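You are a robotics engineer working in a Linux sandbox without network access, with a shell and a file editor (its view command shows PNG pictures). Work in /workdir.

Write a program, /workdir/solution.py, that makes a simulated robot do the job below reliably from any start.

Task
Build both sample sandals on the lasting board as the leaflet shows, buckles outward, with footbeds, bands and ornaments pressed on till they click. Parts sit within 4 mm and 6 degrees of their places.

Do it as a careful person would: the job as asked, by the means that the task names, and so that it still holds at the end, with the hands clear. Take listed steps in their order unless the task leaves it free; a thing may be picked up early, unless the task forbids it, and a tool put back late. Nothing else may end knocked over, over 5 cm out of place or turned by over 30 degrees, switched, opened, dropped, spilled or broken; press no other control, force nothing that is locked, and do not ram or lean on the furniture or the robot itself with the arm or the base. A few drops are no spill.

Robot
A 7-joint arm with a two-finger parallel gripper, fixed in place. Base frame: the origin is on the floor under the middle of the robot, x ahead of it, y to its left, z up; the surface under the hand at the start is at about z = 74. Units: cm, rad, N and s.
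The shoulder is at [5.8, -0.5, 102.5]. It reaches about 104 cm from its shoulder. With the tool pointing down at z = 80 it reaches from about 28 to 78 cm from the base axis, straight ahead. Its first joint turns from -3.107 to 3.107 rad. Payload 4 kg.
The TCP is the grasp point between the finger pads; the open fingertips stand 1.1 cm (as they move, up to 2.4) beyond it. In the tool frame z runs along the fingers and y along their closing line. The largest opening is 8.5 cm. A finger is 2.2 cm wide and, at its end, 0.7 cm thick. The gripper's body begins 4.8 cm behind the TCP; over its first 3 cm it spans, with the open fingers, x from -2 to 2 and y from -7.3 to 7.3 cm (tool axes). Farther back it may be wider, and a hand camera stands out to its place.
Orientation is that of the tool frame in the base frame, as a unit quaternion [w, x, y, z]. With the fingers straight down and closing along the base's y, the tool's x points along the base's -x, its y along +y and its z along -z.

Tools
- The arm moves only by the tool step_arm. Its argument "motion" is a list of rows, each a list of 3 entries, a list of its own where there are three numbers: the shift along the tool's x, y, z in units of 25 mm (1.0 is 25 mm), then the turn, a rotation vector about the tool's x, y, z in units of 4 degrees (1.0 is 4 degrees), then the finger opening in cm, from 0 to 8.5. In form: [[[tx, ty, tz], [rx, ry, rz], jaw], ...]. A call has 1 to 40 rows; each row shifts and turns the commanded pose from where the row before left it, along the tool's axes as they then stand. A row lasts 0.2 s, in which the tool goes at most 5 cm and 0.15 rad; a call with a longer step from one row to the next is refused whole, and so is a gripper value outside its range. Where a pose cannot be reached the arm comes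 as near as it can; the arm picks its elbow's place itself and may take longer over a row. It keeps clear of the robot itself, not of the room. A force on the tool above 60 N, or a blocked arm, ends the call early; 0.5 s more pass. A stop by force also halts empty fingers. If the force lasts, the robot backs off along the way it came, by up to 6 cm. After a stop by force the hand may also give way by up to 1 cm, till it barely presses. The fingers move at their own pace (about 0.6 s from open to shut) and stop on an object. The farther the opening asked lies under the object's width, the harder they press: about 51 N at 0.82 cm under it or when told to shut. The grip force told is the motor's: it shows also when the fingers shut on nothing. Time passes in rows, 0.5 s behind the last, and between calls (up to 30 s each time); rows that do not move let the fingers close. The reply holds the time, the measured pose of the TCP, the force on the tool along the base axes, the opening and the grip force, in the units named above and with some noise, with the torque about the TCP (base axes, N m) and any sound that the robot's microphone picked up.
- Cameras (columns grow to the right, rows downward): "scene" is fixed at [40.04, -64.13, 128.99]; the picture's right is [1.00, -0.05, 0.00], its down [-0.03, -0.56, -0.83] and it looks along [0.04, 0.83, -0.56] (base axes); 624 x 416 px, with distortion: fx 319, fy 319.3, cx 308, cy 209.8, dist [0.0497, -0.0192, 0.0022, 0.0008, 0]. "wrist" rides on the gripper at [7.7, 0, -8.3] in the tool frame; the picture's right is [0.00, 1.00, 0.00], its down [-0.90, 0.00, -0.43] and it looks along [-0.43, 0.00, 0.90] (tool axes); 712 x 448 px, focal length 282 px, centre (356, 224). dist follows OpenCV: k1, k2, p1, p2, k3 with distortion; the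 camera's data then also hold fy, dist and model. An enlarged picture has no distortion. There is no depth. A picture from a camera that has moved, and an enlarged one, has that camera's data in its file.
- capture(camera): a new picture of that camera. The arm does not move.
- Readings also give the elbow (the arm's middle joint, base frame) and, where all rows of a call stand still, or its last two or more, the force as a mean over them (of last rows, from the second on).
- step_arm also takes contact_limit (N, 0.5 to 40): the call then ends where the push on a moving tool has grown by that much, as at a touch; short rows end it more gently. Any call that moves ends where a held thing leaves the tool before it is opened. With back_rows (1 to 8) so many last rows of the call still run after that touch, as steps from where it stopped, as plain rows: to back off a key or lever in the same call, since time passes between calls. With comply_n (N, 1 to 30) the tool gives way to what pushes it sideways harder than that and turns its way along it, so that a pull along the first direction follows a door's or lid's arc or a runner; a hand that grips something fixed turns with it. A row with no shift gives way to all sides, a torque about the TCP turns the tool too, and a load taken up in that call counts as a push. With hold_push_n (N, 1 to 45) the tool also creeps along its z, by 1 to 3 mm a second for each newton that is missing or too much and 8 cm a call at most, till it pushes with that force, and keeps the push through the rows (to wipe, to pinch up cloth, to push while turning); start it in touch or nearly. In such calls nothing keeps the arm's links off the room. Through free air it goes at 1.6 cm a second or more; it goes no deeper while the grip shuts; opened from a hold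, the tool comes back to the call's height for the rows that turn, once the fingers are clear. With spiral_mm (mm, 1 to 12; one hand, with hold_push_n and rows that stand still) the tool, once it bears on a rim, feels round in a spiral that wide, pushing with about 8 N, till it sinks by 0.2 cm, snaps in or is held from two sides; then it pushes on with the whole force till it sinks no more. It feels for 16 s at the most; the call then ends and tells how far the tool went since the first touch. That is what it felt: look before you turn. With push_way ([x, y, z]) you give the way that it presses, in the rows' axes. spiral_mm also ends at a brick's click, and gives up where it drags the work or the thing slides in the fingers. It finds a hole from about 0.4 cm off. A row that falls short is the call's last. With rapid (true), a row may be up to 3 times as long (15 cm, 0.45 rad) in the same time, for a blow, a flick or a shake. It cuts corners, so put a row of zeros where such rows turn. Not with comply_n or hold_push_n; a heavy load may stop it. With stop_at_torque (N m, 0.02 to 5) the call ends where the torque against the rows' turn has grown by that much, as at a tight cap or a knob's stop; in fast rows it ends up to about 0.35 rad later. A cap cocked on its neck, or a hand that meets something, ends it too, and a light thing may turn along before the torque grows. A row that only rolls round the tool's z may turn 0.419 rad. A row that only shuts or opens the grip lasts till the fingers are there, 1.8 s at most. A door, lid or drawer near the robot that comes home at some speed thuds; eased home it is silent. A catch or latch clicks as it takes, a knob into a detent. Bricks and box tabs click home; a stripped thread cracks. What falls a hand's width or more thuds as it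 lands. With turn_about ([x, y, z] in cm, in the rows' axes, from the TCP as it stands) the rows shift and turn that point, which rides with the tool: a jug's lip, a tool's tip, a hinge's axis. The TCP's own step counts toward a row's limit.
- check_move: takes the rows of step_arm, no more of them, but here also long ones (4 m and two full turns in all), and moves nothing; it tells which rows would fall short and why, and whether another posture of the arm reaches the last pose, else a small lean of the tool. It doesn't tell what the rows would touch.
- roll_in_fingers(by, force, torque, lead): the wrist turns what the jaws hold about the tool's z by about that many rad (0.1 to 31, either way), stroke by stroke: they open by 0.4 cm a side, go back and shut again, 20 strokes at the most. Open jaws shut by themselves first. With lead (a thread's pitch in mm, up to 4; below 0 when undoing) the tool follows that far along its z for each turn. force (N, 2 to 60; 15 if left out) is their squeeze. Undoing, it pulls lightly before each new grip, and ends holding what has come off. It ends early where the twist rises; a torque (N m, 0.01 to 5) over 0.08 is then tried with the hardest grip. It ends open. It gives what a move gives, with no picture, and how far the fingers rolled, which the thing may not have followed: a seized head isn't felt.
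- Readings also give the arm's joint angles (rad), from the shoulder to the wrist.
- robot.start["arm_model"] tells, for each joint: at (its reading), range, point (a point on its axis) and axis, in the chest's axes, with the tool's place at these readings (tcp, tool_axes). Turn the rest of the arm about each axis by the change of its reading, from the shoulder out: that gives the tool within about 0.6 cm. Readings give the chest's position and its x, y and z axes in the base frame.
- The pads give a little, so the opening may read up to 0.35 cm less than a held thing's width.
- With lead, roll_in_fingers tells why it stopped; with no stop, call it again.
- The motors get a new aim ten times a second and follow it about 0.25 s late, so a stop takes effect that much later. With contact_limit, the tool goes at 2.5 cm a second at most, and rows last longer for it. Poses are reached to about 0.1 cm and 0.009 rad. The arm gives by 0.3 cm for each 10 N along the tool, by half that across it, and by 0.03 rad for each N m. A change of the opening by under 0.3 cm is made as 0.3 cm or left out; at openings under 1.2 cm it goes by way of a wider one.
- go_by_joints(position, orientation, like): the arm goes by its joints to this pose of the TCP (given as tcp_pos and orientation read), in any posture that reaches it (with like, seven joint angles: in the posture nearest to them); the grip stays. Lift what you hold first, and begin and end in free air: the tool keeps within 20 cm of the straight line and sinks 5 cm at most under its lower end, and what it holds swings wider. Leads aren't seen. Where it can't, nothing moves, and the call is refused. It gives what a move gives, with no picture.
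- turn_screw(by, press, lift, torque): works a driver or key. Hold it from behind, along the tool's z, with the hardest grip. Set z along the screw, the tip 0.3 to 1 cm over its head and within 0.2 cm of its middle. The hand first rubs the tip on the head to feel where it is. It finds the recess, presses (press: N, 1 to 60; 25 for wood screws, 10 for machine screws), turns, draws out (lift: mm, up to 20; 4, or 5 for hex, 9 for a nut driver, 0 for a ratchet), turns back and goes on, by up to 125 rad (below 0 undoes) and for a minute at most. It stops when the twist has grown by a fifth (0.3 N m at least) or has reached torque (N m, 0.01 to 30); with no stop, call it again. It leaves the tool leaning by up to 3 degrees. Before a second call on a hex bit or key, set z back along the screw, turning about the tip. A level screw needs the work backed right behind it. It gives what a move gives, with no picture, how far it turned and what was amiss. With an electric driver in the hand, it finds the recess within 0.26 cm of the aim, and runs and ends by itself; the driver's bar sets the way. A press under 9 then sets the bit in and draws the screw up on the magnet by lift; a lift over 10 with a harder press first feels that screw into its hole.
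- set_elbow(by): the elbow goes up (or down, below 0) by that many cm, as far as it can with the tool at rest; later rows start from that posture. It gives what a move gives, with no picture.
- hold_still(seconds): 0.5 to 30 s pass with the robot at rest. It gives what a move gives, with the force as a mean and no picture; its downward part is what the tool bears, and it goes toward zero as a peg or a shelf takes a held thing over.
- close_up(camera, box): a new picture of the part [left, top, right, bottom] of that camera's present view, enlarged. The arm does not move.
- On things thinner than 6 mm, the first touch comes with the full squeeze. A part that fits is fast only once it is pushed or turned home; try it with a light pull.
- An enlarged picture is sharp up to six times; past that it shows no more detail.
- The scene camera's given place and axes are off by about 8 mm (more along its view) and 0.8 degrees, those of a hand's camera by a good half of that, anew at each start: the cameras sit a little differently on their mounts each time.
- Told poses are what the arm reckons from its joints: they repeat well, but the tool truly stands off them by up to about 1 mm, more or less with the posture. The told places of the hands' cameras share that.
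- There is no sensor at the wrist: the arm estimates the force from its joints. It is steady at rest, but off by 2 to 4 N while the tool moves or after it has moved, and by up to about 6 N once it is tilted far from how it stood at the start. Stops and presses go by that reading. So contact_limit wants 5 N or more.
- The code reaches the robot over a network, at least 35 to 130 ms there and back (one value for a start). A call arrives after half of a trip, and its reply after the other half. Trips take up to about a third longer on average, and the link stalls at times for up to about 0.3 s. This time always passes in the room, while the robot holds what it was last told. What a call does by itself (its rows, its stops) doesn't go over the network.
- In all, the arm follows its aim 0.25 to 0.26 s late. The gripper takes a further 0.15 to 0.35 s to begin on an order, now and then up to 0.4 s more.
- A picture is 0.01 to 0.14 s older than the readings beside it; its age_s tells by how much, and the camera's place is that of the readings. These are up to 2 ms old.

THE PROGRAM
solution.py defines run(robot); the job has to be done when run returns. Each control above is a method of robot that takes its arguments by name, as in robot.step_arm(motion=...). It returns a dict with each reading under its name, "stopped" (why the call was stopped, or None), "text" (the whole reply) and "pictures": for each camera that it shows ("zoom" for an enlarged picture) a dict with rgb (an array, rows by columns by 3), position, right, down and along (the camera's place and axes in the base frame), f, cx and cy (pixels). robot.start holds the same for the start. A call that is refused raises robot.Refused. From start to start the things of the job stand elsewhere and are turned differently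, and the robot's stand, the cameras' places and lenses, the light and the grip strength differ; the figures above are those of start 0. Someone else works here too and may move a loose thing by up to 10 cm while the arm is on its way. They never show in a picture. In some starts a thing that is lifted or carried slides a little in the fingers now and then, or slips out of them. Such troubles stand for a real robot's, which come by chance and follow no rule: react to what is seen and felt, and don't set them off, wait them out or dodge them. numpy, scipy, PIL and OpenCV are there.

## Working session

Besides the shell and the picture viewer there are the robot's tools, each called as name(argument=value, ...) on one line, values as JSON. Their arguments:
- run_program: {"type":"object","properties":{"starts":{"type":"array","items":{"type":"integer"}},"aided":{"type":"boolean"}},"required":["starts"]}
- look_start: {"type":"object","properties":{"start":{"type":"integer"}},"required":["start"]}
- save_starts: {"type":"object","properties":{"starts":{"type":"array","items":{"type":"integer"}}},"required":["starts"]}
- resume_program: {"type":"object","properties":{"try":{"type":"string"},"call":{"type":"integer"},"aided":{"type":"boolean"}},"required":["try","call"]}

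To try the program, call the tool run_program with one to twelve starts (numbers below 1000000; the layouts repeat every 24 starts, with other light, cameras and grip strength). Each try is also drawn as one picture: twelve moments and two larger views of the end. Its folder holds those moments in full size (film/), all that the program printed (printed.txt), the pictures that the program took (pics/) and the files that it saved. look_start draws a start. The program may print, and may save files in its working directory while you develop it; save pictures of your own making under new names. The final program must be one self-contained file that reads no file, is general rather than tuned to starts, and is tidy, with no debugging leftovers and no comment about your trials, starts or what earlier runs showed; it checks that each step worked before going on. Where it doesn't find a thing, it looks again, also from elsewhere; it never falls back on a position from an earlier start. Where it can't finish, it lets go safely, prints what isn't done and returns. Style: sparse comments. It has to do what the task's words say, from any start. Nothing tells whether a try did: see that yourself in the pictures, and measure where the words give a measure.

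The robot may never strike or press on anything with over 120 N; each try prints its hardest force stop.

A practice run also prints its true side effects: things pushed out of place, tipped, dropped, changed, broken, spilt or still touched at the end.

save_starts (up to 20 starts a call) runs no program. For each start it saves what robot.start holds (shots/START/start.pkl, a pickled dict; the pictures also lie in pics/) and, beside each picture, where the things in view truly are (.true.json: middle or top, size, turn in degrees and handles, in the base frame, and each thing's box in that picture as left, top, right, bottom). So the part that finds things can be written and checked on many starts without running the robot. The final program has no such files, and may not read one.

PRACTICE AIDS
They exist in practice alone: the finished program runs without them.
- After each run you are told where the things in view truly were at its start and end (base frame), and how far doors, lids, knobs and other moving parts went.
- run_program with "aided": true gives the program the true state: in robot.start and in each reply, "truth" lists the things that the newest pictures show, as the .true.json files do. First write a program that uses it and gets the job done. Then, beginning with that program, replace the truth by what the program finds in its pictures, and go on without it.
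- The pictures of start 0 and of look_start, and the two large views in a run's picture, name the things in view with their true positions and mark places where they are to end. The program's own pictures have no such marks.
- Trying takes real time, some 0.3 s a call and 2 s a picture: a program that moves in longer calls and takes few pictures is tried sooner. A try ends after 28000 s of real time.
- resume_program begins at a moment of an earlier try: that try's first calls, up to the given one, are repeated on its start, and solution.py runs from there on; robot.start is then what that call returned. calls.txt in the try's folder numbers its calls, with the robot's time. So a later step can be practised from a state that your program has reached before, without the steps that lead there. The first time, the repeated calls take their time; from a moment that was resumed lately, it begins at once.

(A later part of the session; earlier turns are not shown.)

run_program(starts=[1112,548,1115,1110,552,553,554,555,556,557,558,559])

```text
start 1112: the program ran to its end; ended at 973 s after 532 calls; force stops 0; side effects: none; picture: runs/066_start1112/film.png
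truly, at the start (base frame, cm): left outsole middle [69.3, 4.9, 75.1], turned 88.0 degrees; left midsole middle [68.4, 50.0, 74.5], turned 92.0 degrees; right outsole middle [67.5, 40.1, 75.1], turned 92.0 degrees; right midsole middle [65.8, -5.7, 74.5], turned 93.0 degrees; left footbed middle [67.8, -15.7, 74.5], turned 90.0 degrees; toe band middle [52.1, 6.4, 75.0], turned 147.0 degrees; flower ornament middle [49.5, 24.1, 74.5], turned 9.0 degrees; buckle band middle [41.9, 60.0, 75.0], turned 6.0 degrees; instep band middle [68.6, -30.3, 75.1], turned 52.0 degrees; concho ornament middle [50.3, 14.0, 74.5], turned 77.0 degrees; right footbed middle [63.8, 63.4, 74.5], turned 85.0 degrees; toe band middle [46.6, 48.8, 75.0], turned 178.0 degrees; flower ornament middle [51.3, 30.4, 74.5], turned 89.0 degrees; buckle band middle [43.3, -4.2, 75.0], turned -135.0 degrees; instep band middle [35.1, 49.1, 75.1], turned -84.0 degrees; concho ornament middle [52.9, 46.9, 74.5], turned -62.0 degrees
truly, at the end (base frame, cm): left outsole middle [67.0, 17.8, 76.7], turned 90.0 degrees; left midsole middle [67.0, 17.8, 76.9], turned 90.0 degrees; right outsole middle [67.1, 28.3, 76.7], turned 90.0 degrees; right midsole middle [67.1, 28.3, 76.9], turned 90.0 degrees; left footbed middle [67.0, 17.8, 78.0], turned 90.0 degrees; toe band middle [60.4, 18.0, 79.8], turned 90.0 degrees; flower ornament middle [60.4, 18.0, 81.8], turned 0.0 degrees; buckle band middle [64.3, 17.6, 80.1], turned 90.0 degrees; instep band middle [68.2, 17.6, 80.8], turned 90.0 degrees; concho ornament middle [68.2, 17.6, 83.8], turned 37.0 degrees; right footbed middle [67.1, 28.3, 78.0], turned 89.0 degrees; toe band middle [60.5, 28.2, 79.8], turned 89.0 degrees; flower ornament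 middle [60.5, 28.2, 81.8], turned 89.0 degrees; buckle band middle [64.4, 28.5, 80.1], turned 89.0 degrees; instep band middle [68.3, 28.5, 80.8], turned 89.0 degrees; concho ornament middle [68.3, 28.5, 83.8], turned -57.0 degrees
right midsole: the fingers came down on something
Both sandals are built.

start 548: the program ran to its end; ended at 858 s after 464 calls; force stops 0; side effects: none; picture: runs/066_start548/film.png
truly, at the start (base frame, cm): left outsole middle [66.3, 9.6, 75.1], turned 94.0 degrees; left midsole middle [62.4, 56.9, 74.5], turned 91.0 degrees; right outsole middle [63.6, 46.5, 75.1], turned 87.0 degrees; right midsole middle [62.9, -2.0, 74.5], turned 92.0 degrees; left footbed middle [73.2, -16.8, 74.5], turned 121.0 degrees; toe band middle [37.8, 0.2, 75.0], turned -25.0 degrees; flower ornament middle [47.0, 0.6, 74.5], turned 171.0 degrees; buckle band middle [38.4, 70.1, 75.0], turned -179.0 degrees; instep band middle [56.9, -11.2, 75.1], turned -165.0 degrees; concho ornament middle [50.1, 11.1, 74.5], turned -101.0 degrees; right footbed middle [63.0, 66.8, 74.5], turned 86.0 degrees; toe band middle [35.6, 57.8, 75.0], turned -11.0 degrees; flower ornament middle [47.9, 55.6, 74.5], turned -107.0 degrees; buckle band middle [50.2, -20.3, 75.0], turned 31.0 degrees; instep band middle [53.2, 77.8, 75.1], turned 126.0 degrees; concho ornament middle [47.1, 43.3, 74.5], turned -128.0 degrees
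truly, at the end (base frame, cm): left outsole middle [62.1, 22.8, 76.7], turned 90.0 degrees; left midsole middle [62.1, 22.9, 76.9], turned 90.0 degrees; right outsole middle [62.1, 33.2, 76.7], turned 90.0 degrees; right midsole middle [62.1, 33.3, 76.9], turned 90.0 degrees; left footbed middle [62.1, 22.8, 78.0], turned 90.0 degrees; toe band middle [55.5, 23.0, 79.8], turned 90.0 degrees; flower ornament middle [55.5, 23.0, 81.8], turned 135.0 degrees; buckle band middle [59.4, 22.7, 80.1], turned 90.0 degrees; instep band middle [63.3, 22.7, 80.8], turned 90.0 degrees; concho ornament middle [63.3, 22.7, 83.8], turned -66.0 degrees; right footbed middle [62.1, 33.2, 78.0], turned 89.0 degrees; toe band middle [55.5, 33.1, 79.8], turned 89.0 degrees; flower ornament middle [55.5, 33.1, 81.8], turned -136.0 degrees; buckle band middle [59.4, 33.4, 80.1], turned 89.0 degrees; instep band middle [63.3, 33.4, 80.8], turned 89.0 degrees; concho ornament middle [63.3, 33.4, 83.8], turned -124.0 degrees
Both sandals are built.

start 1115: the program ran to its end; ended at 951 s after 511 calls; force stops 0; side effects: none; picture: runs/066_start1115/film.png
truly, at the start (base frame, cm): left outsole middle [70.3, -0.2, 75.1], turned 92.0 degrees; left midsole middle [66.8, 46.8, 74.5], turned 93.0 degrees; right outsole middle [73.3, 36.9, 75.1], turned 91.0 degrees; right midsole middle [70.3, -10.3, 74.5], turned 89.0 degrees; left footbed middle [70.8, -27.3, 74.5], turned 143.0 degrees; toe band middle [44.3, -9.0, 75.0], turned 75.0 degrees; flower ornament middle [50.1, 29.0, 74.5], turned 92.0 degrees; buckle band middle [53.8, 56.9, 75.0], turned -175.0 degrees; instep band middle [53.6, -25.4, 75.1], turned -152.0 degrees; concho ornament middle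 [51.2, 9.8, 74.5], turned 172.0 degrees; right footbed middle [71.8, 59.8, 74.5], turned -107.0 degrees; toe band middle [50.5, 35.1, 76.0], turned 105.0 degrees; flower ornament middle [55.0, 3.7, 74.5], turned -33.0 degrees; buckle band middle [52.9, -13.1, 75.0], turned 70.0 degrees; instep band middle [39.5, 52.0, 75.1], turned 175.0 degrees; concho ornament middle [45.7, 47.0, 74.5], turned 21.0 degrees
truly, at the end (base frame, cm): left outsole middle [67.1, 12.8, 76.7], turned 90.0 degrees; left midsole middle [67.1, 12.8, 76.9], turned 90.0 degrees; right outsole middle [67.1, 23.3, 76.7], turned 90.0 degrees; right midsole middle [67.1, 23.3, 76.9], turned 90.0 degrees; left footbed middle [67.1, 12.8, 78.0], turned 90.0 degrees; toe band middle [60.5, 13.0, 79.8], turned 90.0 degrees; flower ornament middle [60.5, 13.0, 81.8], turned 90.0 degrees; buckle band middle [64.3, 12.6, 80.1], turned 90.0 degrees; instep band middle [68.3, 12.6, 80.8], turned 90.0 degrees; concho ornament middle [68.3, 12.6, 83.8], turned -153.0 degrees; right footbed middle [67.1, 23.3, 78.0], turned 90.0 degrees; toe band middle [60.5, 23.1, 79.8], turned 90.0 degrees; flower ornament middle [60.5, 23.1, 81.8], turned -90.0 degrees; buckle band middle [64.4, 23.5, 80.1], turned 90.0 degrees; instep band middle [68.3, 23.5, 80.8], turned 90.0 degrees; concho ornament middle [68.3, 23.5, 83.8], turned 10.0 degrees
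right instep band: something lies where it was to be put down
Both sandals are built.

start 1110: the program ran to its end; ended at 1516 s after 736 calls; force stops 0; side effects: none; picture: runs/066_start1110/film.png
truly, at the start (base frame, cm): left outsole middle [67.8, 1.4, 75.1], turned 92.0 degrees; left midsole middle [67.5, 46.5, 74.5], turned 89.0 degrees; right outsole middle [69.8, 36.4, 75.1], turned 91.0 degrees; right midsole middle [70.0, -10.1, 74.5], turned 88.0 degrees; left footbed middle [72.5, -20.6, 74.5], turned 91.0 degrees; toe band middle [52.1, -5.1, 75.0], turned 74.0 degrees; flower ornament middle [51.2, 48.6, 74.5], turned 73.0 degrees; buckle band middle [47.3, 60.9, 75.0], turned 55.0 degrees; instep band middle [61.3, -34.2, 75.1], turned -94.0 degrees; concho ornament middle [50.2, 26.1, 74.5], turned 56.0 degrees; right footbed middle [67.9, 64.4, 74.5], turned 177.0 degrees; toe band middle [43.3, 50.5, 75.0], turned -54.0 degrees; flower ornament middle [44.1, -7.2, 74.5], turned 155.0 degrees; buckle band middle [52.7, -27.1, 75.0], turned 10.0 degrees; instep band middle [53.0, 36.0, 75.1], turned -146.0 degrees; concho ornament middle [52.2, 53.8, 74.5], turned -102.0 degrees
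truly, at the end (base frame, cm): left outsole middle [67.2, 12.7, 76.7], turned 90.0 degrees; left midsole middle [67.2, 12.7, 76.9], turned 90.0 degrees; right outsole middle [67.1, 23.3, 76.7], turned 90.0 degrees; right midsole middle [67.1, 23.4, 76.9], turned 90.0 degrees; left footbed middle [67.2, 12.7, 78.0], turned 90.0 degrees; toe band middle [60.5, 12.9, 79.8], turned -90.0 degrees; flower ornament middle [60.5, 12.9, 81.8], turned 45.0 degrees; buckle band middle [64.4, 12.6, 80.1], turned 90.0 degrees; instep band middle [68.3, 12.6, 80.8], turned 90.0 degrees; concho ornament middle [68.3, 12.6, 83.8], turned 29.0 degrees; right footbed middle [67.1, 23.3, 78.0], turned 90.0 degrees; toe band middle [60.5, 23.1, 79.8], turned 90.0 degrees; flower ornament middle [60.5, 23.1, 81.8], turned -134.0 degrees; buckle band middle [64.3, 23.5, 80.1], turned 90.0 degrees; instep band middle [68.3, 23.5, 80.8], turned 90.0 degrees; concho ornament middle [68.3, 23.5, 83.8], turned 42.0 degrees
left buckle band: the arm stopped on its way: the held thing left the tool; the commanded pose is now the measured one
right concho: the arm stopped on its way: the held thing left the tool; the commanded pose is now the measured one
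right concho: something lies where it was to be put down
right concho: the fingers missed it
right concho: the fingers missed it
Both sandals are built.

start 552: the program ran to its end; ended at 967 s after 523 calls; force stops 0; side effects: none; picture: runs/066_start552/film.png
truly, at the start (base frame, cm): left outsole middle [63.0, 10.5, 75.1], turned 92.0 degrees; left midsole middle [72.7, 58.9, 74.5], turned 88.0 degrees; right outsole middle [62.1, 45.8, 75.1], turned 93.0 degrees; right midsole middle [70.6, 0.4, 74.5], turned 90.0 degrees; left footbed middle [62.9, -18.4, 74.5], turned -37.0 degrees; toe band middle [47.1, 7.7, 75.0], turned 7.0 degrees; flower ornament middle [46.6, 44.9, 74.5], turned -92.0 degrees; buckle band middle [41.3, 54.1, 75.0], turned -56.0 degrees; instep band middle [36.6, 1.7, 75.1], turned 54.0 degrees; concho ornament middle [46.0, 15.3, 74.5], turned 112.0 degrees; right footbed middle [61.8, 74.9, 74.5], turned 46.0 degrees; toe band middle [43.9, 73.1, 75.0], turned 171.0 degrees; flower ornament middle [45.0, 28.5, 74.5], turned 168.0 degrees; buckle band middle [51.4, -0.9, 75.0], turned -91.0 degrees; instep band middle [46.4, 66.1, 75.1], turned 105.0 degrees; concho ornament middle [50.8, 53.7, 74.5], turned -17.0 degrees
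truly, at the end (base frame, cm): left outsole middle [62.1, 22.8, 76.7], turned 90.0 degrees; left midsole middle [62.1, 22.9, 76.9], turned 90.0 degrees; right outsole middle [62.0, 33.2, 76.7], turned 89.0 degrees; right midsole middle [62.0, 33.2, 76.9], turned 89.0 degrees; left footbed middle [62.1, 22.8, 78.0], turned 90.0 degrees; toe band middle [55.5, 23.0, 79.8], turned 90.0 degrees; flower ornament middle [55.5, 23.0, 81.8], turned -90.0 degrees; buckle band middle [59.4, 22.7, 80.1], turned 90.0 degrees; instep band middle [63.3, 22.7, 80.8], turned 90.0 degrees; concho ornament middle [63.3, 22.7, 83.8], turned 146.0 degrees; right footbed middle [62.0, 33.2, 78.0], turned 89.0 degrees; toe band middle [55.3, 33.1, 79.8], turned 89.0 degrees; flower ornament middle [55.3, 33.1, 81.8], turned 134.0 degrees; buckle band middle [59.2, 33.4, 80.1], turned 89.0 degrees; instep band middle [63.2, 33.3, 80.8], turned 89.0 degrees; concho ornament middle [63.2, 33.3, 83.8], turned -16.0 degrees
Both sandals are built.

start 553: the program ran to its end; ended at 809 s after 453 calls; force stops 0; side effects: none; picture: runs/066_start553/film.png
truly, at the start (base frame, cm): left outsole middle [68.3, -4.7, 75.1], turned 91.0 degrees; left midsole middle [70.6, 40.9, 74.5], turned -96.0 degrees; right outsole middle [70.0, 30.0, 75.1], turned 92.0 degrees; right midsole middle [66.8, -16.8, 74.5], turned 85.0 degrees; left footbed middle [71.2, -31.2, 74.5], turned 103.0 degrees; toe band middle [53.2, -3.9, 76.0], turned 121.0 degrees; flower ornament middle [39.5, 41.1, 74.5], turned -6.0 degrees; buckle band middle [51.2, 60.5, 75.0], turned -168.0 degrees; instep band middle [69.9, -38.0, 75.2], turned -172.0 degrees; concho ornament middle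 [41.5, -14.4, 74.5], turned 82.0 degrees; right footbed middle [75.6, 60.5, 74.5], turned 99.0 degrees; toe band middle [51.7, 45.7, 75.0], turned 84.0 degrees; flower ornament middle [50.0, 23.0, 74.5], turned 124.0 degrees; buckle band middle [48.5, -12.9, 75.0], turned -40.0 degrees; instep band middle [39.7, 52.0, 75.1], turned 145.0 degrees; concho ornament middle [53.6, 33.1, 74.5], turned 84.0 degrees
truly, at the end (base frame, cm): left outsole middle [67.2, 7.8, 76.7], turned 90.0 degrees; left midsole middle [67.1, 7.8, 76.9], turned 89.0 degrees; right outsole middle [67.2, 18.3, 76.7], turned 90.0 degrees; right midsole middle [67.1, 18.3, 76.9], turned 89.0 degrees; left footbed middle [67.2, 7.8, 78.0], turned 89.0 degrees; toe band middle [60.5, 8.1, 79.8], turned 90.0 degrees; flower ornament middle [60.5, 8.1, 81.8], turned -45.0 degrees; buckle band middle [64.4, 7.7, 80.1], turned 90.0 degrees; instep band middle [68.3, 7.7, 80.8], turned 89.0 degrees; concho ornament middle [68.3, 7.7, 83.8], turned 170.0 degrees; right footbed middle [67.2, 18.3, 78.0], turned 89.0 degrees; toe band middle [60.5, 18.2, 79.8], turned 89.0 degrees; flower ornament middle [60.5, 18.2, 81.8], turned 89.0 degrees; buckle band middle [64.4, 18.5, 80.1], turned 89.0 degrees; instep band middle [68.3, 18.4, 80.8], turned 89.0 degrees; concho ornament middle [68.3, 18.4, 83.8], turned 53.0 degrees
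Both sandals are built.

start 554: the program ran to its end; ended at 1043 s after 563 calls; force stops 0; side effects: none; picture: runs/066_start554/film.png
truly, at the start (base frame, cm): left outsole middle [64.9, 4.9, 75.1], turned 85.0 degrees; left midsole middle [59.8, 53.3, 74.5], turned 82.0 degrees; right outsole middle [65.6, 40.5, 75.1], turned 90.0 degrees; right midsole middle [63.4, -7.0, 74.5], turned 88.0 degrees; left footbed middle [76.8, -23.1, 74.5], turned -119.0 degrees; toe band middle [45.2, 6.0, 76.0], turned 87.0 degrees; flower ornament middle [46.5, 23.7, 74.5], turned 94.0 degrees; buckle band middle [37.9, 61.7, 75.0], turned 141.0 degrees; instep band middle [50.9, -19.8, 75.1], turned -137.0 degrees; concho ornament middle [50.2, 6.6, 74.5], turned 87.0 degrees; right footbed middle [56.1, 67.1, 74.5], turned -105.0 degrees; toe band middle [42.3, 50.5, 75.0], turned -12.0 degrees; flower ornament middle [36.6, -3.9, 74.5], turned -28.0 degrees; buckle band middle [47.7, -9.2, 75.0], turned -74.0 degrees; instep band middle [28.7, 56.1, 75.1], turned 83.0 degrees; concho ornament middle [48.0, 39.7, 74.5], turned 18.0 degrees
truly, at the end (base frame, cm): left outsole middle [62.2, 17.8, 76.7], turned 90.0 degrees; left midsole middle [62.2, 17.8, 76.9], turned 90.0 degrees; right outsole middle [61.9, 28.3, 76.7], turned 91.0 degrees; right midsole middle [62.0, 28.3, 76.9], turned 91.0 degrees; left footbed middle [62.2, 17.8, 78.0], turned 90.0 degrees; toe band middle [55.5, 18.0, 79.8], turned 90.0 degrees; flower ornament middle [55.5, 18.0, 81.8], turned 90.0 degrees; buckle band middle [59.4, 17.6, 80.1], turned 90.0 degrees; instep band middle [63.3, 17.6, 80.8], turned 90.0 degrees; concho ornament middle [63.3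, 17.6, 83.8], turned 122.0 degrees; right footbed middle [61.9, 28.3, 78.0], turned 91.0 degrees; toe band middle [55.3, 27.9, 79.8], turned 91.0 degrees; flower ornament middle [55.3, 27.9, 81.8], turned 1.0 degrees; buckle band middle [59.2, 28.4, 80.1], turned 91.0 degrees; instep band middle [63.1, 28.5, 80.8], turned 91.0 degrees; concho ornament middle [63.1, 28.5, 83.8], turned -11.0 degrees
right outsole: it has slid in the fingers
right footbed: it cannot be put on as it is held
left instep band: the arm stopped in row 5: the held thing left the tool; the commanded pose is now the measured one
right toe band: it has slid in the fingers
Both sandals are built.

start 555: the program ran to its end; ended at 841 s after 453 calls; force stops 0; side effects: none; picture: runs/066_start555/film.png
truly, at the start (base frame, cm): left outsole middle [9.2, -60.5, 75.1], turned 2.0 degrees; left midsole middle [59.2, -60.8, 74.5], turned -16.0 degrees; right outsole middle [44.8, -59.2, 75.1], turned -1.0 degrees; right midsole middle [-0.5, -57.5, 74.5], turned -2.0 degrees; left footbed middle [-12.6, -67.2, 74.5], turned 16.0 degrees; toe band middle [12.3, -44.7, 76.0], turned -24.0 degrees; flower ornament middle [54.5, -32.8, 74.5], turned 2.0 degrees; buckle band middle [56.6, -42.5, 75.0], turned -51.0 degrees; instep band middle [-17.2, -43.3, 75.1], turned -145.0 degrees; concho ornament middle [18.8, -39.7, 74.5], turned 167.0 degrees; right footbed middle [74.2, -56.0, 74.5], turned 179.0 degrees; toe band middle [67.5, -37.4, 75.0], turned -104.0 degrees; flower ornament middle [2.0, -40.5, 74.5], turned 119.0 degrees; buckle band middle [-4.7, -41.4, 75.0], turned 1.0 degrees; instep band middle [76.3, -34.7, 75.1], turned -83.0 degrees; concho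 ornament middle [48.6, -39.5, 74.5], turned -33.0 degrees
truly, at the end (base frame, cm): left outsole middle [22.8, -57.2, 76.7], turned 0.0 degrees; left midsole middle [22.9, -57.2, 76.9], turned 0.0 degrees; right outsole middle [33.2, -57.2, 76.9], turned -1.0 degrees; right midsole middle [33.3, -57.2, 77.1], turned -1.0 degrees; left footbed middle [22.8, -57.2, 78.0], turned 0.0 degrees; toe band middle [23.0, -50.5, 79.8], turned 0.0 degrees; flower ornament middle [23.0, -50.5, 81.8], turned -90.0 degrees; buckle band middle [22.7, -54.4, 80.1], turned 0.0 degrees; instep band middle [22.6, -58.3, 80.8], turned 0.0 degrees; concho ornament middle [22.6, -58.3, 83.8], turned 128.0 degrees; right footbed middle [33.3, -57.2, 78.2], turned -1.0 degrees; toe band middle [33.2, -50.5, 79.9], turned -1.0 degrees; flower ornament middle [33.2, -50.5, 81.9], turned -1.0 degrees; buckle band middle [33.5, -54.4, 80.2], turned -1.0 degrees; instep band middle [33.5, -58.3, 81.0], turned -1.0 degrees; concho ornament middle [33.5, -58.3, 84.0], turned -64.0 degrees
right midsole: the fingers missed it
Both sandals are built.

start 556: the program ran to its end; ended at 910 s after 500 calls; force stops 0; side effects: none; picture: runs/066_start556/film.png
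truly, at the start (base frame, cm): left outsole middle [67.7, 4.6, 75.1], turned 87.0 degrees; left midsole middle [70.2, 52.0, 74.5], turned 93.0 degrees; right outsole middle [69.4, 40.7, 75.1], turned 87.0 degrees; right midsole middle [70.3, -5.4, 74.5], turned 89.0 degrees; left footbed middle [68.4, -22.5, 74.5], turned 5.0 degrees; toe band middle [51.5, 7.9, 75.0], turned -32.0 degrees; flower ornament middle [50.3, 24.9, 74.5], turned -167.0 degrees; buckle band middle [37.2, 54.5, 75.0], turned -176.0 degrees; instep band middle [53.1, -11.7, 75.1], turned -24.0 degrees; concho ornament middle [54.5, 36.7, 74.5], turned -125.0 degrees; right footbed middle [74.4, 64.4, 74.5], turned 86.0 degrees; toe band middle [49.2, 52.9, 75.0], turned 139.0 degrees; flower ornament middle [51.8, 0.6, 74.5], turned 177.0 degrees; buckle band middle [57.1, -22.9, 75.0], turned 28.0 degrees; instep band middle [44.7, 62.7, 75.1], turned 64.0 degrees; concho ornament middle [49.5, 41.4, 74.5], turned 108.0 degrees
truly, at the end (base frame, cm): left outsole middle [67.1, 17.9, 76.7], turned 90.0 degrees; left midsole middle [67.1, 17.9, 76.9], turned 90.0 degrees; right outsole middle [67.1, 28.4, 76.7], turned 90.0 degrees; right midsole middle [67.2, 28.4, 76.9], turned 90.0 degrees; left footbed middle [67.1, 17.9, 78.0], turned 90.0 degrees; toe band middle [60.4, 18.1, 79.8], turned 90.0 degrees; flower ornament middle [60.4, 18.1, 81.8], turned -180.0 degrees; buckle band middle [64.3, 17.7, 80.1], turned 90.0 degrees; instep band middle [68.2, 17.7, 80.8], turned 90.0 degrees; concho ornament middle [68.2, 17.7, 83.8], turned -125.0 degrees; right footbed middle [67.1, 28.4, 78.0], turned 90.0 degrees; toe band middle [60.5, 28.2, 79.8], turned 90.0 degrees; flower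 ornament middle [60.5, 28.2, 81.8], turned 134.0 degrees; buckle band middle [64.3, 28.5, 80.1], turned 90.0 degrees; instep band middle [68.3, 28.5, 80.8], turned 89.0 degrees; concho ornament middle [68.3, 28.5, 83.8], turned 106.0 degrees
Both sandals are built.

start 557: the program ran to its end; ended at 889 s after 490 calls; force stops 0; side effects: none; picture: runs/066_start557/film.png
truly, at the start (base frame, cm): left outsole middle [64.8, -4.5, 75.1], turned 82.0 degrees; left midsole middle [63.5, 41.5, 74.5], turned 90.0 degrees; right outsole middle [66.0, 31.8, 75.1], turned 89.0 degrees; right midsole middle [62.9, -16.1, 74.5], turned -90.0 degrees; left footbed middle [65.7, -30.1, 74.5], turned 95.0 degrees; toe band middle [46.3, -13.3, 75.0], turned 104.0 degrees; flower ornament middle [48.1, -1.9, 74.5], turned 136.0 degrees; buckle band middle [54.7, 53.4, 75.0], turned -21.0 degrees; instep band middle [47.5, -30.4, 75.1], turned -108.0 degrees; concho ornament middle [48.0, -20.5, 74.5], turned -28.0 degrees; right footbed middle [71.2, 56.0, 74.5], turned -120.0 degrees; toe band middle [46.6, 39.7, 75.0], turned -118.0 degrees; flower ornament middle [45.2, 7.1, 74.5], turned -138.0 degrees; buckle band middle [34.8, -14.2, 75.0], turned -153.0 degrees; instep band middle [28.0, 51.2, 75.1], turned -64.0 degrees; concho ornament middle [45.7, 30.6, 74.5], turned -9.0 degrees
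truly, at the end (base frame, cm): left outsole middle [62.0, 7.7, 76.7], turned 90.0 degrees; left midsole middle [61.9, 7.7, 76.9], turned 90.0 degrees; right outsole middle [62.0, 18.3, 76.7], turned 90.0 degrees; right midsole middle [62.0, 18.3, 76.9], turned 90.0 degrees; left footbed middle [62.0, 7.7, 78.0], turned 90.0 degrees; toe band middle [55.4, 7.9, 79.8], turned -90.0 degrees; flower ornament middle [55.4, 7.9, 81.8], turned 135.0 degrees; buckle band middle [59.2, 7.6, 80.1], turned 90.0 degrees; instep band middle [63.2, 7.5, 80.8], turned 90.0 degrees; concho ornament middle [63.2, 7.5, 83.8], turned -13.0 degrees; right footbed middle [62.0, 18.3, 78.0], turned 89.0 degrees; toe band middle [55.4, 18.2, 79.8], turned 89.0 degrees; flower ornament middle [55.4, 18.2, 81.8], turned 179.0 degrees; buckle band middle [59.3, 18.5, 80.1], turned 89.0 degrees; instep band middle [63.2, 18.5, 80.8], turned 89.0 degrees; concho ornament middle [63.2, 18.5, 83.8], turned -35.0 degrees
left buckle band: the arm stopped on its way: the held thing left the tool; the commanded pose is now the measured one
Both sandals are built.

start 558: the program ran to its end; ended at 863 s after 458 calls; force stops 0; side effects: none; picture: runs/066_start558/film.png
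truly, at the start (base frame, cm): left outsole middle [67.8, 1.4, 75.1], turned 92.0 degrees; left midsole middle [67.5, 46.5, 74.5], turned 89.0 degrees; right outsole middle [69.8, 36.4, 75.1], turned 91.0 degrees; right midsole middle [70.0, -10.1, 74.5], turned 88.0 degrees; left footbed middle [72.5, -20.6, 74.5], turned 91.0 degrees; toe band middle [52.1, -5.1, 75.0], turned 74.0 degrees; flower ornament middle [51.2, 48.6, 74.5], turned 73.0 degrees; buckle band middle [47.3, 60.9, 75.0], turned 55.0 degrees; instep band middle [61.3, -34.2, 75.1], turned -94.0 degrees; concho ornament middle [50.2, 26.1, 74.5], turned 56.0 degrees; right footbed middle [67.9, 64.4, 74.5], turned 177.0 degrees; toe band middle [43.3, 50.5, 75.0], turned -54.0 degrees; flower ornament middle [44.1, -7.2, 74.5], turned 155.0 degrees; buckle band middle [52.7, -27.1, 75.0], turned 10.0 degrees; instep band middle [53.0, 36.0, 75.1], turned -146.0 degrees; concho ornament middle [52.2, 53.8, 74.5], turned -102.0 degrees
truly, at the end (base frame, cm): left outsole middle [67.1, 12.8, 76.7], turned 90.0 degrees; left midsole middle [67.1, 12.9, 76.9], turned 90.0 degrees; right outsole middle [67.2, 23.3, 76.7], turned 90.0 degrees; right midsole middle [67.2, 23.3, 76.9], turned 90.0 degrees; left footbed middle [67.1, 12.8, 78.0], turned 90.0 degrees; toe band middle [60.5, 13.1, 79.8], turned -90.0 degrees; flower ornament middle [60.5, 13.1, 81.8], turned 45.0 degrees; buckle band middle [64.3, 12.7, 80.1], turned 90.0 degrees; instep band middle [68.3, 12.7, 80.8], turned 90.0 degrees; concho ornament middle [68.3, 12.7, 83.8], turned 11.0 degrees; right footbed middle [67.2, 23.3, 78.0], turned 90.0 degrees; toe band middle [60.5, 23.1, 79.8], turned 90.0 degrees; flower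 ornament middle [60.5, 23.1, 81.8], turned -135.0 degrees; buckle band middle [64.4, 23.5, 80.1], turned 90.0 degrees; instep band middle [68.3, 23.5, 80.8], turned 90.0 degrees; concho ornament middle [68.3, 23.5, 83.8], turned -147.0 degrees
Both sandals are built.

start 559: the program ran to its end; ended at 968 s after 524 calls; force stops 0; side effects: none; picture: runs/066_start559/film.png
truly, at the start (base frame, cm): left outsole middle [73.4, 1.5, 75.1], turned 92.0 degrees; left midsole middle [66.6, 48.7, 74.5], turned 91.0 degrees; right outsole middle [68.0, 35.5, 75.1], turned 88.0 degrees; right midsole middle [72.0, -9.5, 74.5], turned 84.0 degrees; left footbed middle [62.4, -19.8, 74.5], turned 88.0 degrees; toe band middle [52.4, 0.5, 76.0], turned 98.0 degrees; flower ornament middle [49.7, 22.3, 74.5], turned 73.0 degrees; buckle band middle [49.9, 46.2, 75.0], turned -82.0 degrees; instep band middle [55.5, -32.7, 75.1], turned 143.0 degrees; concho ornament middle [49.8, 16.6, 74.5], turned 160.0 degrees; right footbed middle [67.8, 58.2, 74.5], turned 90.0 degrees; toe band middle [53.0, 35.2, 75.0], turned 63.0 degrees; flower ornament middle [53.7, -10.1, 74.5], turned 123.0 degrees; buckle band middle [72.2, -30.3, 75.0], turned 79.0 degrees; instep band middle [63.9, 70.3, 75.1], turned 95.0 degrees; concho ornament middle [49.8, 27.0, 74.5], turned 90.0 degrees
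truly, at the end (base frame, cm): left outsole middle [67.1, 12.7, 76.7], turned 90.0 degrees; left midsole middle [67.1, 12.8, 76.9], turned 90.0 degrees; right outsole middle [67.1, 23.3, 76.7], turned 90.0 degrees; right midsole middle [67.1, 23.4, 76.9], turned 90.0 degrees; left footbed middle [67.1, 12.7, 78.0], turned 89.0 degrees; toe band middle [60.5, 13.0, 79.8], turned 89.0 degrees; flower ornament middle [60.5, 13.0, 81.8], turned 44.0 degrees; buckle band middle [64.3, 12.6, 80.1], turned 89.0 degrees; instep band middle [68.3, 12.6, 80.8], turned 89.0 degrees; concho ornament middle [68.3, 12.6, 83.8], turned 113.0 degrees; right footbed middle [67.1, 23.3, 78.0], turned 90.0 degrees; toe band middle [60.5, 23.1, 79.8], turned 90.0 degrees; flower ornament middle [60.5, 23.1, 81.8], turned 90.0 degrees; buckle band middle [64.3, 23.5, 80.1], turned 90.0 degrees; instep band middle [68.3, 23.5, 80.8], turned 90.0 degrees; concho ornament middle [68.3, 23.5, 83.8], turned 44.0 degrees
left outsole: it cannot be put on as it is held
left midsole: the arm stopped on its way: the held thing left the tool; the commanded pose is now the measured one
left buckle band: the arm stopped in row 5: the held thing left the tool; the commanded pose is now the measured one
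Both sandals are built.
```

```bash
cd /workdir && awk '/CHECKPOINT left outsole/{f=1} f{print} /CHECKPOINT right midsole/{n++; if(n==2) exit}' runs/066_start555/log.txt | grep -v "swing\|view" | cut -c1-210 | head -90; grep "check\|base" runs/066_start555/log.txt | tail -42 | cut -c1-150
```

```text
[60] CHECKPOINT left outsole
[60] advance right outsole (44.83,-59.07,74.00 y-1.3 t0.0) direct 1.03 here 0.51 final 0.48
[60] pick [2.59 0.19 2.31] width 5.59 lean 7.0
[61]     step_arm 3  [22.65, -59.45, 84.31] F [-1.4, 0.0, 0.0] gap 7.0 0.1  mean force: [-1.48, 0.05, -0.03] joints allow a turn about the tool's z of: [3.316, -3.665]
[63] sight (44.83,-59.07,74.00 y-1.3 t0.0) (44.76,-59.03,74.00 y-1.1 t0.0) 0.91
[64]     step_arm 1  [44.87, -61.6, 81.8] F [0.8, 1.9, 0.1] gap 7.0 0.1  joints allow a turn about the tool's z of: [2.618, -3.84]
[65]     step_arm 14 {'contact_limit': 6} [44.93, -61.62, 76.27] F [1.3, -2.2, 1.8] gap 7.0 0.1  joints allow a turn about the tool's z of: [2.618, -4.014]
[66]     step_arm 3  [44.9, -61.58, 76.41] F [0.0, -0.8, 4.1] gap 4.92 15.4  mean force: [1.12, -2.03, 2.56] joints allow a turn about the tool's z of: [2.618, -4.014]
[67]     step_arm 5  [44.95, -61.59, 82.76] F [-1.3, 1.5, -3.0] gap 4.92 15.1  joints allow a turn about the tool's z of: [2.618, -3.84]
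[67] hover [ 1.2  7.5 -7.9]
[70] in hand 1 [-0.11 -0.00 0.02 | -0.2 3.6 0.1] 0.91
[70] hover [ 0.4  7.5 -3.3]
[72] in hand 0 [-0.01 0.01 -0.04 | -0.0 0.2 -0.0] 0.91
[72] base (27.95,-56.98,74.01 y0.1 t0.0) [0.01 -0.01 -0.00 | 0.0 0.0 -0.0] 0.99
[73]     step_arm 4  [33.31, -59.6, 81.35] F [-1.8, -0.9, -1.1] gap 4.92 15.0  joints allow a turn about the tool's z of: [2.967, -4.014]
[74]     step_arm 7 {'contact_limit': 6} [33.34, -59.6, 78.86] F [-1.2, -1.8, -0.4] gap 4.92 15.0  joints allow a turn about the tool's z of: [2.967, -4.014]
[75]     step_arm 2  [33.35, -59.62, 78.87] F [-1.1, -1.9, -0.5] gap 4.92 15.3  mean force: [-1.18, -1.87, -0.42] joints allow a turn about the tool's z of: [2.967, -4.014]
[76]     step_arm 7 {'contact_limit': 6} [33.34, -59.58, 78.13] F [-0.4, -1.7, 4.3] gap 4.92 15.7  joints allow a turn about the tool's z of: [2.967, -4.014]
[76] touched [0.01 0.06 0.03]
[77]     step_arm 3  [33.35, -59.58, 78.13] F [0.1, -2.9, 0.5] gap 7.08 0.0  mean force: [0.11, -2.98, 0.49] joints allow a turn about the tool's z of: [2.967, -4.014]
[78]     step_arm 4  [33.38, -59.63, 84.38] F [-0.7, -0.8, -0.1] gap 7.08 0.1  joints allow a turn about the tool's z of: [2.967, -4.014]
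[79] inspect [-0.04 0.02 -0.04 | -0.0 0.1 -0.0] 0.86
[79] miss 0.05 0.06 False
[79] CHECKPOINT right outsole
[79] advance left midsole (59.26,-60.80,74.00 y-15.9 t0.0) direct 3.67 here 1.52 final 0.13
[79] drag (58.02,-65.12,77.70 y-141.4 t156.0) [-6.9  5.8  0. ]
[80]     step_arm 3  [33.39, -59.63, 84.34] F [-0.9, -0.8, -0.1] gap 0.92 0.1  mean force: [-0.89, -0.87, -0.09] joints allow a turn about the tool's z of: [2.967, -4.014]
[82] sight (59.26,-60.80,74.00 y-15.9 t0.0) (59.18,-60.75,74.00 y-15.9 t0.0) 0.99
[83]     step_arm 1  [57.9, -65.05, 83.23] F [-0.2, 1.0, -0.3] gap 0.92 0.1  joints allow a turn about the tool's z of: [3.142, -3.142]
[84]     step_arm 12 {'contact_limit': 6} [58.01, -65.12, 78.74] F [1.4, 2.0, 0.2] gap 0.92 0.0  joints allow a turn about the tool's z of: [3.316, -3.316]
[85]     step_arm 12 {'contact_limit': 6} [58.03, -65.1, 77.61] F [1.1, 1.0, 2.4] gap 0.8 0.1 stopped in row 11: the force on the tool changed by as much as was asked; the commanded pose now lies on the row's l
[86]     step_arm 5 {'contact_limit': 6} [58.03, -65.12, 77.61] F [0.3, 2.0, 2.0] gap 0.8 0.1 stopped in row 5: the force on the tool changed by as much as was asked; the commanded pose now lies on the row's li
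[87]     step_arm 1  [58.04, -65.12, 77.61] F [1.3, 0.5, 3.0] gap 0.8 0.1  joints allow a turn about the tool's z of: [3.316, -3.316]
[88]     step_arm 15  [51.14, -59.38, 77.61] F [1.2, -1.0, 2.5] gap 0.8 0.2  joints allow a turn about the tool's z of: [3.665, -3.665]
[89]     step_arm 2  [51.01, -59.29, 80.95] F [0.3, 0.8, -0.3] gap 0.8 0.0  joints allow a turn about the tool's z of: [3.665, -3.665]
[90]     step_arm 3  [51.03, -59.3, 80.95] F [0.3, 0.7, -0.1] gap 8.48 0.0  mean force: [0.27, 0.78, -0.1] joints allow a turn about the tool's z of: [3.665, -3.665]
[92] CHECKPOINT left midsole
[92] advance left midsole (51.38,-55.35,74.00 y0.5 t0.0) direct 0.55 here 0.25 final 0.13
[92] pick [ 2.59 -0.19  2.31] width 5.59 lean 7.0
[93]     step_arm 3  [43.22, -51.49, 103.42] F [-1.7, 0.9, 1.1] gap 7.0 0.1  mean force: [-1.75, 0.91, 1.17] joints allow a turn about the tool's z of: [4.189, -3.84]
[95] sight (51.38,-55.35,74.00 y0.5 t0.0) (51.34,-55.29,74.00 y0.5 t0.0) 1.0
[96]     step_arm 1  [51.18, -57.87, 81.75] F [-1.2, 0.1, 1.4] gap 7.0 0.1  joints allow a turn about the tool's z of: [2.443, -3.84]
[97]     step_arm 14 {'contact_limit': 6} [51.2, -57.89, 76.29] F [0.6, -1.8, -0.4] gap 7.0 0.0  joints allow a turn about the tool's z of: [2.618, -3.84]
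[98]     step_arm 3  [51.2, -57.9, 76.31] F [-0.4, -1.5, -0.3] gap 5.68 41.7  mean force: [0.14, -1.42, -0.35] joints allow a turn about the tool's z of: [2.618, -3.84]
[99]     step_arm 5  [51.15, -57.85, 82.76] F [0.2, -0.3, -1.9] gap 5.68 41.5  joints allow a turn about the tool's z of: [2.443, -3.84]
[99] hover [ 1.2 -7.5 -7.9]
[102] in hand 0 [0.06 0.03 -0.05 | -0.0 0.2 0.0] 0.93
[102] hover [ 0.8 -7.5 -4.5]
[104] in hand 0 [-0.01 -0.00 -0.00 | 0.0 0.0 0.0] 0.96
[104] base (27.93,-56.99,74.01 y0.1 t0.0) [0.09 0.06 0.02 | 0.0 -0.0 0.0] 0.98
[105]     step_arm 4  [22.7, -59.65, 83.12] F [2.5, 1.2, -0.8] gap 5.68 41.2  joints allow a turn about the tool's z of: [3.316, -3.84]
[106]     step_arm 7 {'contact_limit': 6} [22.7, -59.7, 80.49] F [1.1, -0.1, 0.5] gap 5.68 41.3  joints allow a turn about the tool's z of: [3.316, -3.84]
[107]     step_arm 2  [22.7, -59.7, 80.51] F [1.2, -0.2, 0.4] gap 5.68 41.4  mean force: [1.23, -0.15, 0.5] joints allow a turn about the tool's z of: [3.316, -3.84]
[108]     step_arm 15 {'contact_limit': 6} [22.69, -59.67, 78.7] F [-1.4, -0.4, 2.0] gap 5.68 41.8 stopped in row 15: the force on the tool changed by as much as was asked; the commanded pose now lies on the ro
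[108] touched [0.04 0.   0.12]
[109]     step_arm 3  [22.69, -59.67, 78.7] F [-1.1, -1.3, 1.0] gap 7.04 0.0  mean force: [-1.12, -1.27, 1.16] joints allow a turn about the tool's z of: [3.491, -4.014]
[110]     step_arm 4  [22.68, -59.67, 85.16] F [0.4, -0.8, -1.6] gap 7.04 0.0  joints allow a turn about the tool's z of: [3.316, -3.84]
[111] inspect [-0.00 0.03 0.08 | -0.0 0.1 0.0] 0.96
[111] miss 0.03 0.09 False
[111] CHECKPOINT left midsole
[111] advance right midsole (-0.53,-57.45,74.00 y-1.3 t0.0) direct 0.26 here 0.13 final 0.13
[111] pick [2.6  0.18 2.19] width 5.59 lean 0.0
[112]     step_arm 3  [22.69, -59.68, 85.12] F [0.2, -0.6, -1.7] gap 7.04 0.0  mean force: [0.23, -0.56, -1.75] joints allow a turn about the tool's z of: [3.316, -3.84]
[114] sight (-0.53,-57.45,74.00 y-1.3 t0.0) (-0.55,-57.47,74.01 y-1.4 t0.0) 0.98
[115]     step_arm 1  [-0.42, -60.07, 81.75] F [0.1, 0.6, -0.5] gap 7.04 0.0  joints allow a turn about the tool's z of: [3.665, -3.491]
[116]     step_arm 14 {'contact_limit': 6} [-0.45, -60.13, 76.57] F [1.0, 0.2, 2.2] gap 7.04 0.1 stopped in row 14: the force on the tool changed by as much as was asked; the commanded pose now lies on the row'
[117]     step_arm 1 {'contact_limit': 6} [-0.49, -60.18, 76.53] F [0.5, 1.6, 6.3] gap 7.08 2.1  joints allow a turn about the tool's z of: [3.665, -3.491]
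[118]     step_arm 3  [-0.42, -60.36, 77.09] F [0.5, -0.7, 10.5] gap 4.64 2.2  mean force: [0.46, -0.45, 9.01] joints allow a turn about the tool's z of: [3.665, -3.491]
[119]     step_arm 3  [-0.4, -60.33, 77.12] F [-0.2, -1.4, -1.9] gap 7.0 0.0  mean force: [-0.19, -1.25, -1.49] joints allow a turn about the tool's z of: [3.665, -3.491]
[119] TROUBLE the fingers missed it
[120]     step_arm 2  [-0.45, -60.09, 79.15] F [-0.4, -1.2, -0.7] gap 7.0 0.1  joints allow a turn about the tool's z of: [3.665, -3.491]
[120] CHECKPOINT right midsole
[121]     step_arm 3  [-0.44, -60.1, 79.17] F [-0.7, -1.4, -0.7] gap 8.48 0.0  mean force: [-0.73, -1.32, -0.67] joints allow a turn about the tool's z of: [3.665, -3.491]
[125] board [-0.15 -0.03 -0.00 | -0.0 -0.0 0.0] 1.0
[125] peaks ([-1.7, -62.4], 0.41)
[133] fallen (np.float64(1.0), np.float64(0.95), np.float64(1.45)) (np.float64(1.0), np.float64(0.95), np.float64(1.45)) (np.float64(0.99), np.float64(0.76), np.float64(1.14))
[133] study right midsole [-1.68, -62.39, 75.0] [127, 129, 131, 133] (-1.79,-63.77,74.09 y-2.3 t0.1) 0.95
[133] CHECKPOINT study
[133] advance right midsole (-1.79,-63.77,74.09 y-2.3 t0.1) direct 0.26 here 0.13 final 0.13
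[133] pick [2.6  0.18 2.19] width 5.59 lean 0.0
[134]     step_arm 3  [4.29, -58.96, 119.96] F [-2.2, -1.1, -1.8] gap 7.0 0.1  mean force: [-2.15, -1.14, -1.76] joints allow a turn about the tool's z of: [1.92, -4.363]
[136] sight (-1.79,-63.77,74.09 y-2.3 t0.1) (-1.76,-63.81,74.09 y-2.3 t0.1) 1.0
[137]     step_arm 1  [-1.64, -66.42, 81.78] F [-0.3, -0.6, 1.1] gap 7.0 0.1  joints allow a turn about the tool's z of: [3.316, -3.316]
[138]     step_arm 14 {'contact_limit': 6} [-1.69, -66.4, 76.24] F [-0.7, 0.5, 0.9] gap 7.0 0.0  joints allow a turn about the tool's z of: [3.491, -3.316]
[139]     step_arm 3  [-1.7, -66.44, 76.29] F [-0.7, -0.3, 2.8] gap 5.68 41.8  mean force: [-0.46, 0.44, 1.18] joints allow a turn about the tool's z of: [3.491, -3.316]
[140]     step_arm 5  [-1.62, -66.42, 82.82] F [-1.1, -0.6, -1.4] gap 5.68 42.0  joints allow a turn about the tool's z of: [3.316, -3.316]
[140] hover [ 0.2  7.5 -8. ]
[143] in hand 0 [0.00 0.03 0.01 | -0.0 0.2 -0.1] 0.96
[143] hover [ 0.2  7.5 -4.5]
[145] in hand 12 [0.01 -0.01 -0.06 | 0.1 0.4 -0.1] 0.86
[53] base (27.97,-56.97,74.00 y0.1 t0.0) [0.00 -0.03 0.01 | -0.0 0.0 -0.0] 0.89
[72] base (27.95,-56.98,74.01 y0.1 t0.0) [0.01 -0.01 -0.00 | 0.0 0.0 -0.0] 0.99
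[104] base (27.93,-56.99,74.01 y0.1 t0.0) [0.09 0.06 0.02 | 0.0 -0.0 0.0] 0.98
[145] base (27.99,-57.08,74.03 y0.1 t0.0) [-0.10 -0.01 -0.02 | -0.0 -0.0 -0.1] 0.98
[164] base (22.82,-57.00,76.40 y0.2 t0.1) [0.14 0.01 0.01 | -0.0 0.0 0.1] 0.95
[214] base (33.15,-56.86,76.46 y-0.0 t0.2) [-0.03 0.03 -0.01 | -0.0 0.0 0.1] 0.65
[214] base (33.15,-56.86,76.46 y-0.0 t0.2) [-0.03 0.03 -0.01 | -0.0 0.0 0.1] 0.62
[214] base (33.15,-56.86,76.46 y-0.0 t0.2) [-0.03 0.04 -0.02 | -0.0 -0.0 0.0] 0.62
[249] base (22.76,-57.09,77.44 y0.5 t0.3) [0.00 0.03 0.05 | -0.0 -0.0 -0.0] 0.9
[273] base (33.18,-56.89,77.47 y-0.0 t0.0) [0.07 -0.02 0.06 | -0.0 -0.1 -0.2] 0.93
[296] base (22.80,-57.10,77.49 y0.4 t0.3) [-0.02 0.01 -0.03 | -0.0 -0.0 0.1] 0.92
[318] base (33.16,-56.94,77.54 y-0.2 t0.0) [-0.06 -0.03 -0.02 | 0.0 0.0 0.0] 0.92
[339] base (22.80,-57.09,77.46 y0.5 t0.3) [-0.03 0.03 0.00 | -0.0 0.0 -0.1] 0.9
[362] base (33.13,-56.90,77.52 y-0.1 t0.0) [0.09 0.06 0.04 | -0.0 0.0 -0.2] 0.88
[382] base (22.59,-58.28,77.83 y-179.5 t0.1) [-0.00 -0.04 -0.02 | -0.0 0.0 0.0] 0.94
[400] base (33.34,-58.14,77.85 y179.7 t0.2) [-0.01 0.02 -0.05 | -0.0 -0.0 -0.0] 0.9
[417] base (23.00,-50.50,77.89 y-179.5 t0.3) [0.00 0.02 0.02 | 0.0 0.0 -0.1] 0.94
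[438] base (33.02,-50.28,77.85 y179.8 t0.1) [-0.22 -0.01 0.05 | 0.0 0.0 -0.1] 0.92
[452] check left footbed [0.13 0.04 0.05 | -0.0 0.3 -0.0] 0.83
[452] check right footbed [0.18 0.07 0.18 | 0.1 -0.0 -0.5] 0.92
[452] check left instep band [-0.14 -0.10 0.01 | 0.1 -0.0 0.3] 0.76
[452] check right instep band [0.11 0.07 0.04 | -0.2 0.3 179.4] 0.85
[452] check left buckle band [-0.17 -0.16 0.05 | 0.0 -0.0 -0.1] 0.76
[452] check right buckle band [0.15 0.18 0.15 | -0.1 -0.1 -1.0] 0.76
[452] check left toe band [-0.17 -0.05 0.10 | 0.0 -0.2 0.7] 0.81
[452] check right toe band [0.16 0.14 0.08 | -0.2 0.1 179.4] 0.85
[452] check left concho [-0.14 -0.05 0.02 | 0.1 0.0 -119.6] 0.82
[452] check right concho [0.08 0.18 0.05 | -0.2 0.0 59.5] 0.85
[452] check left flower [-0.15 -0.05 0.08 | 0.4 0.1 -179.8] 0.96
[452] check right flower [0.10 0.20 0.09 | -0.2 -0.2 -0.3] 0.87
```

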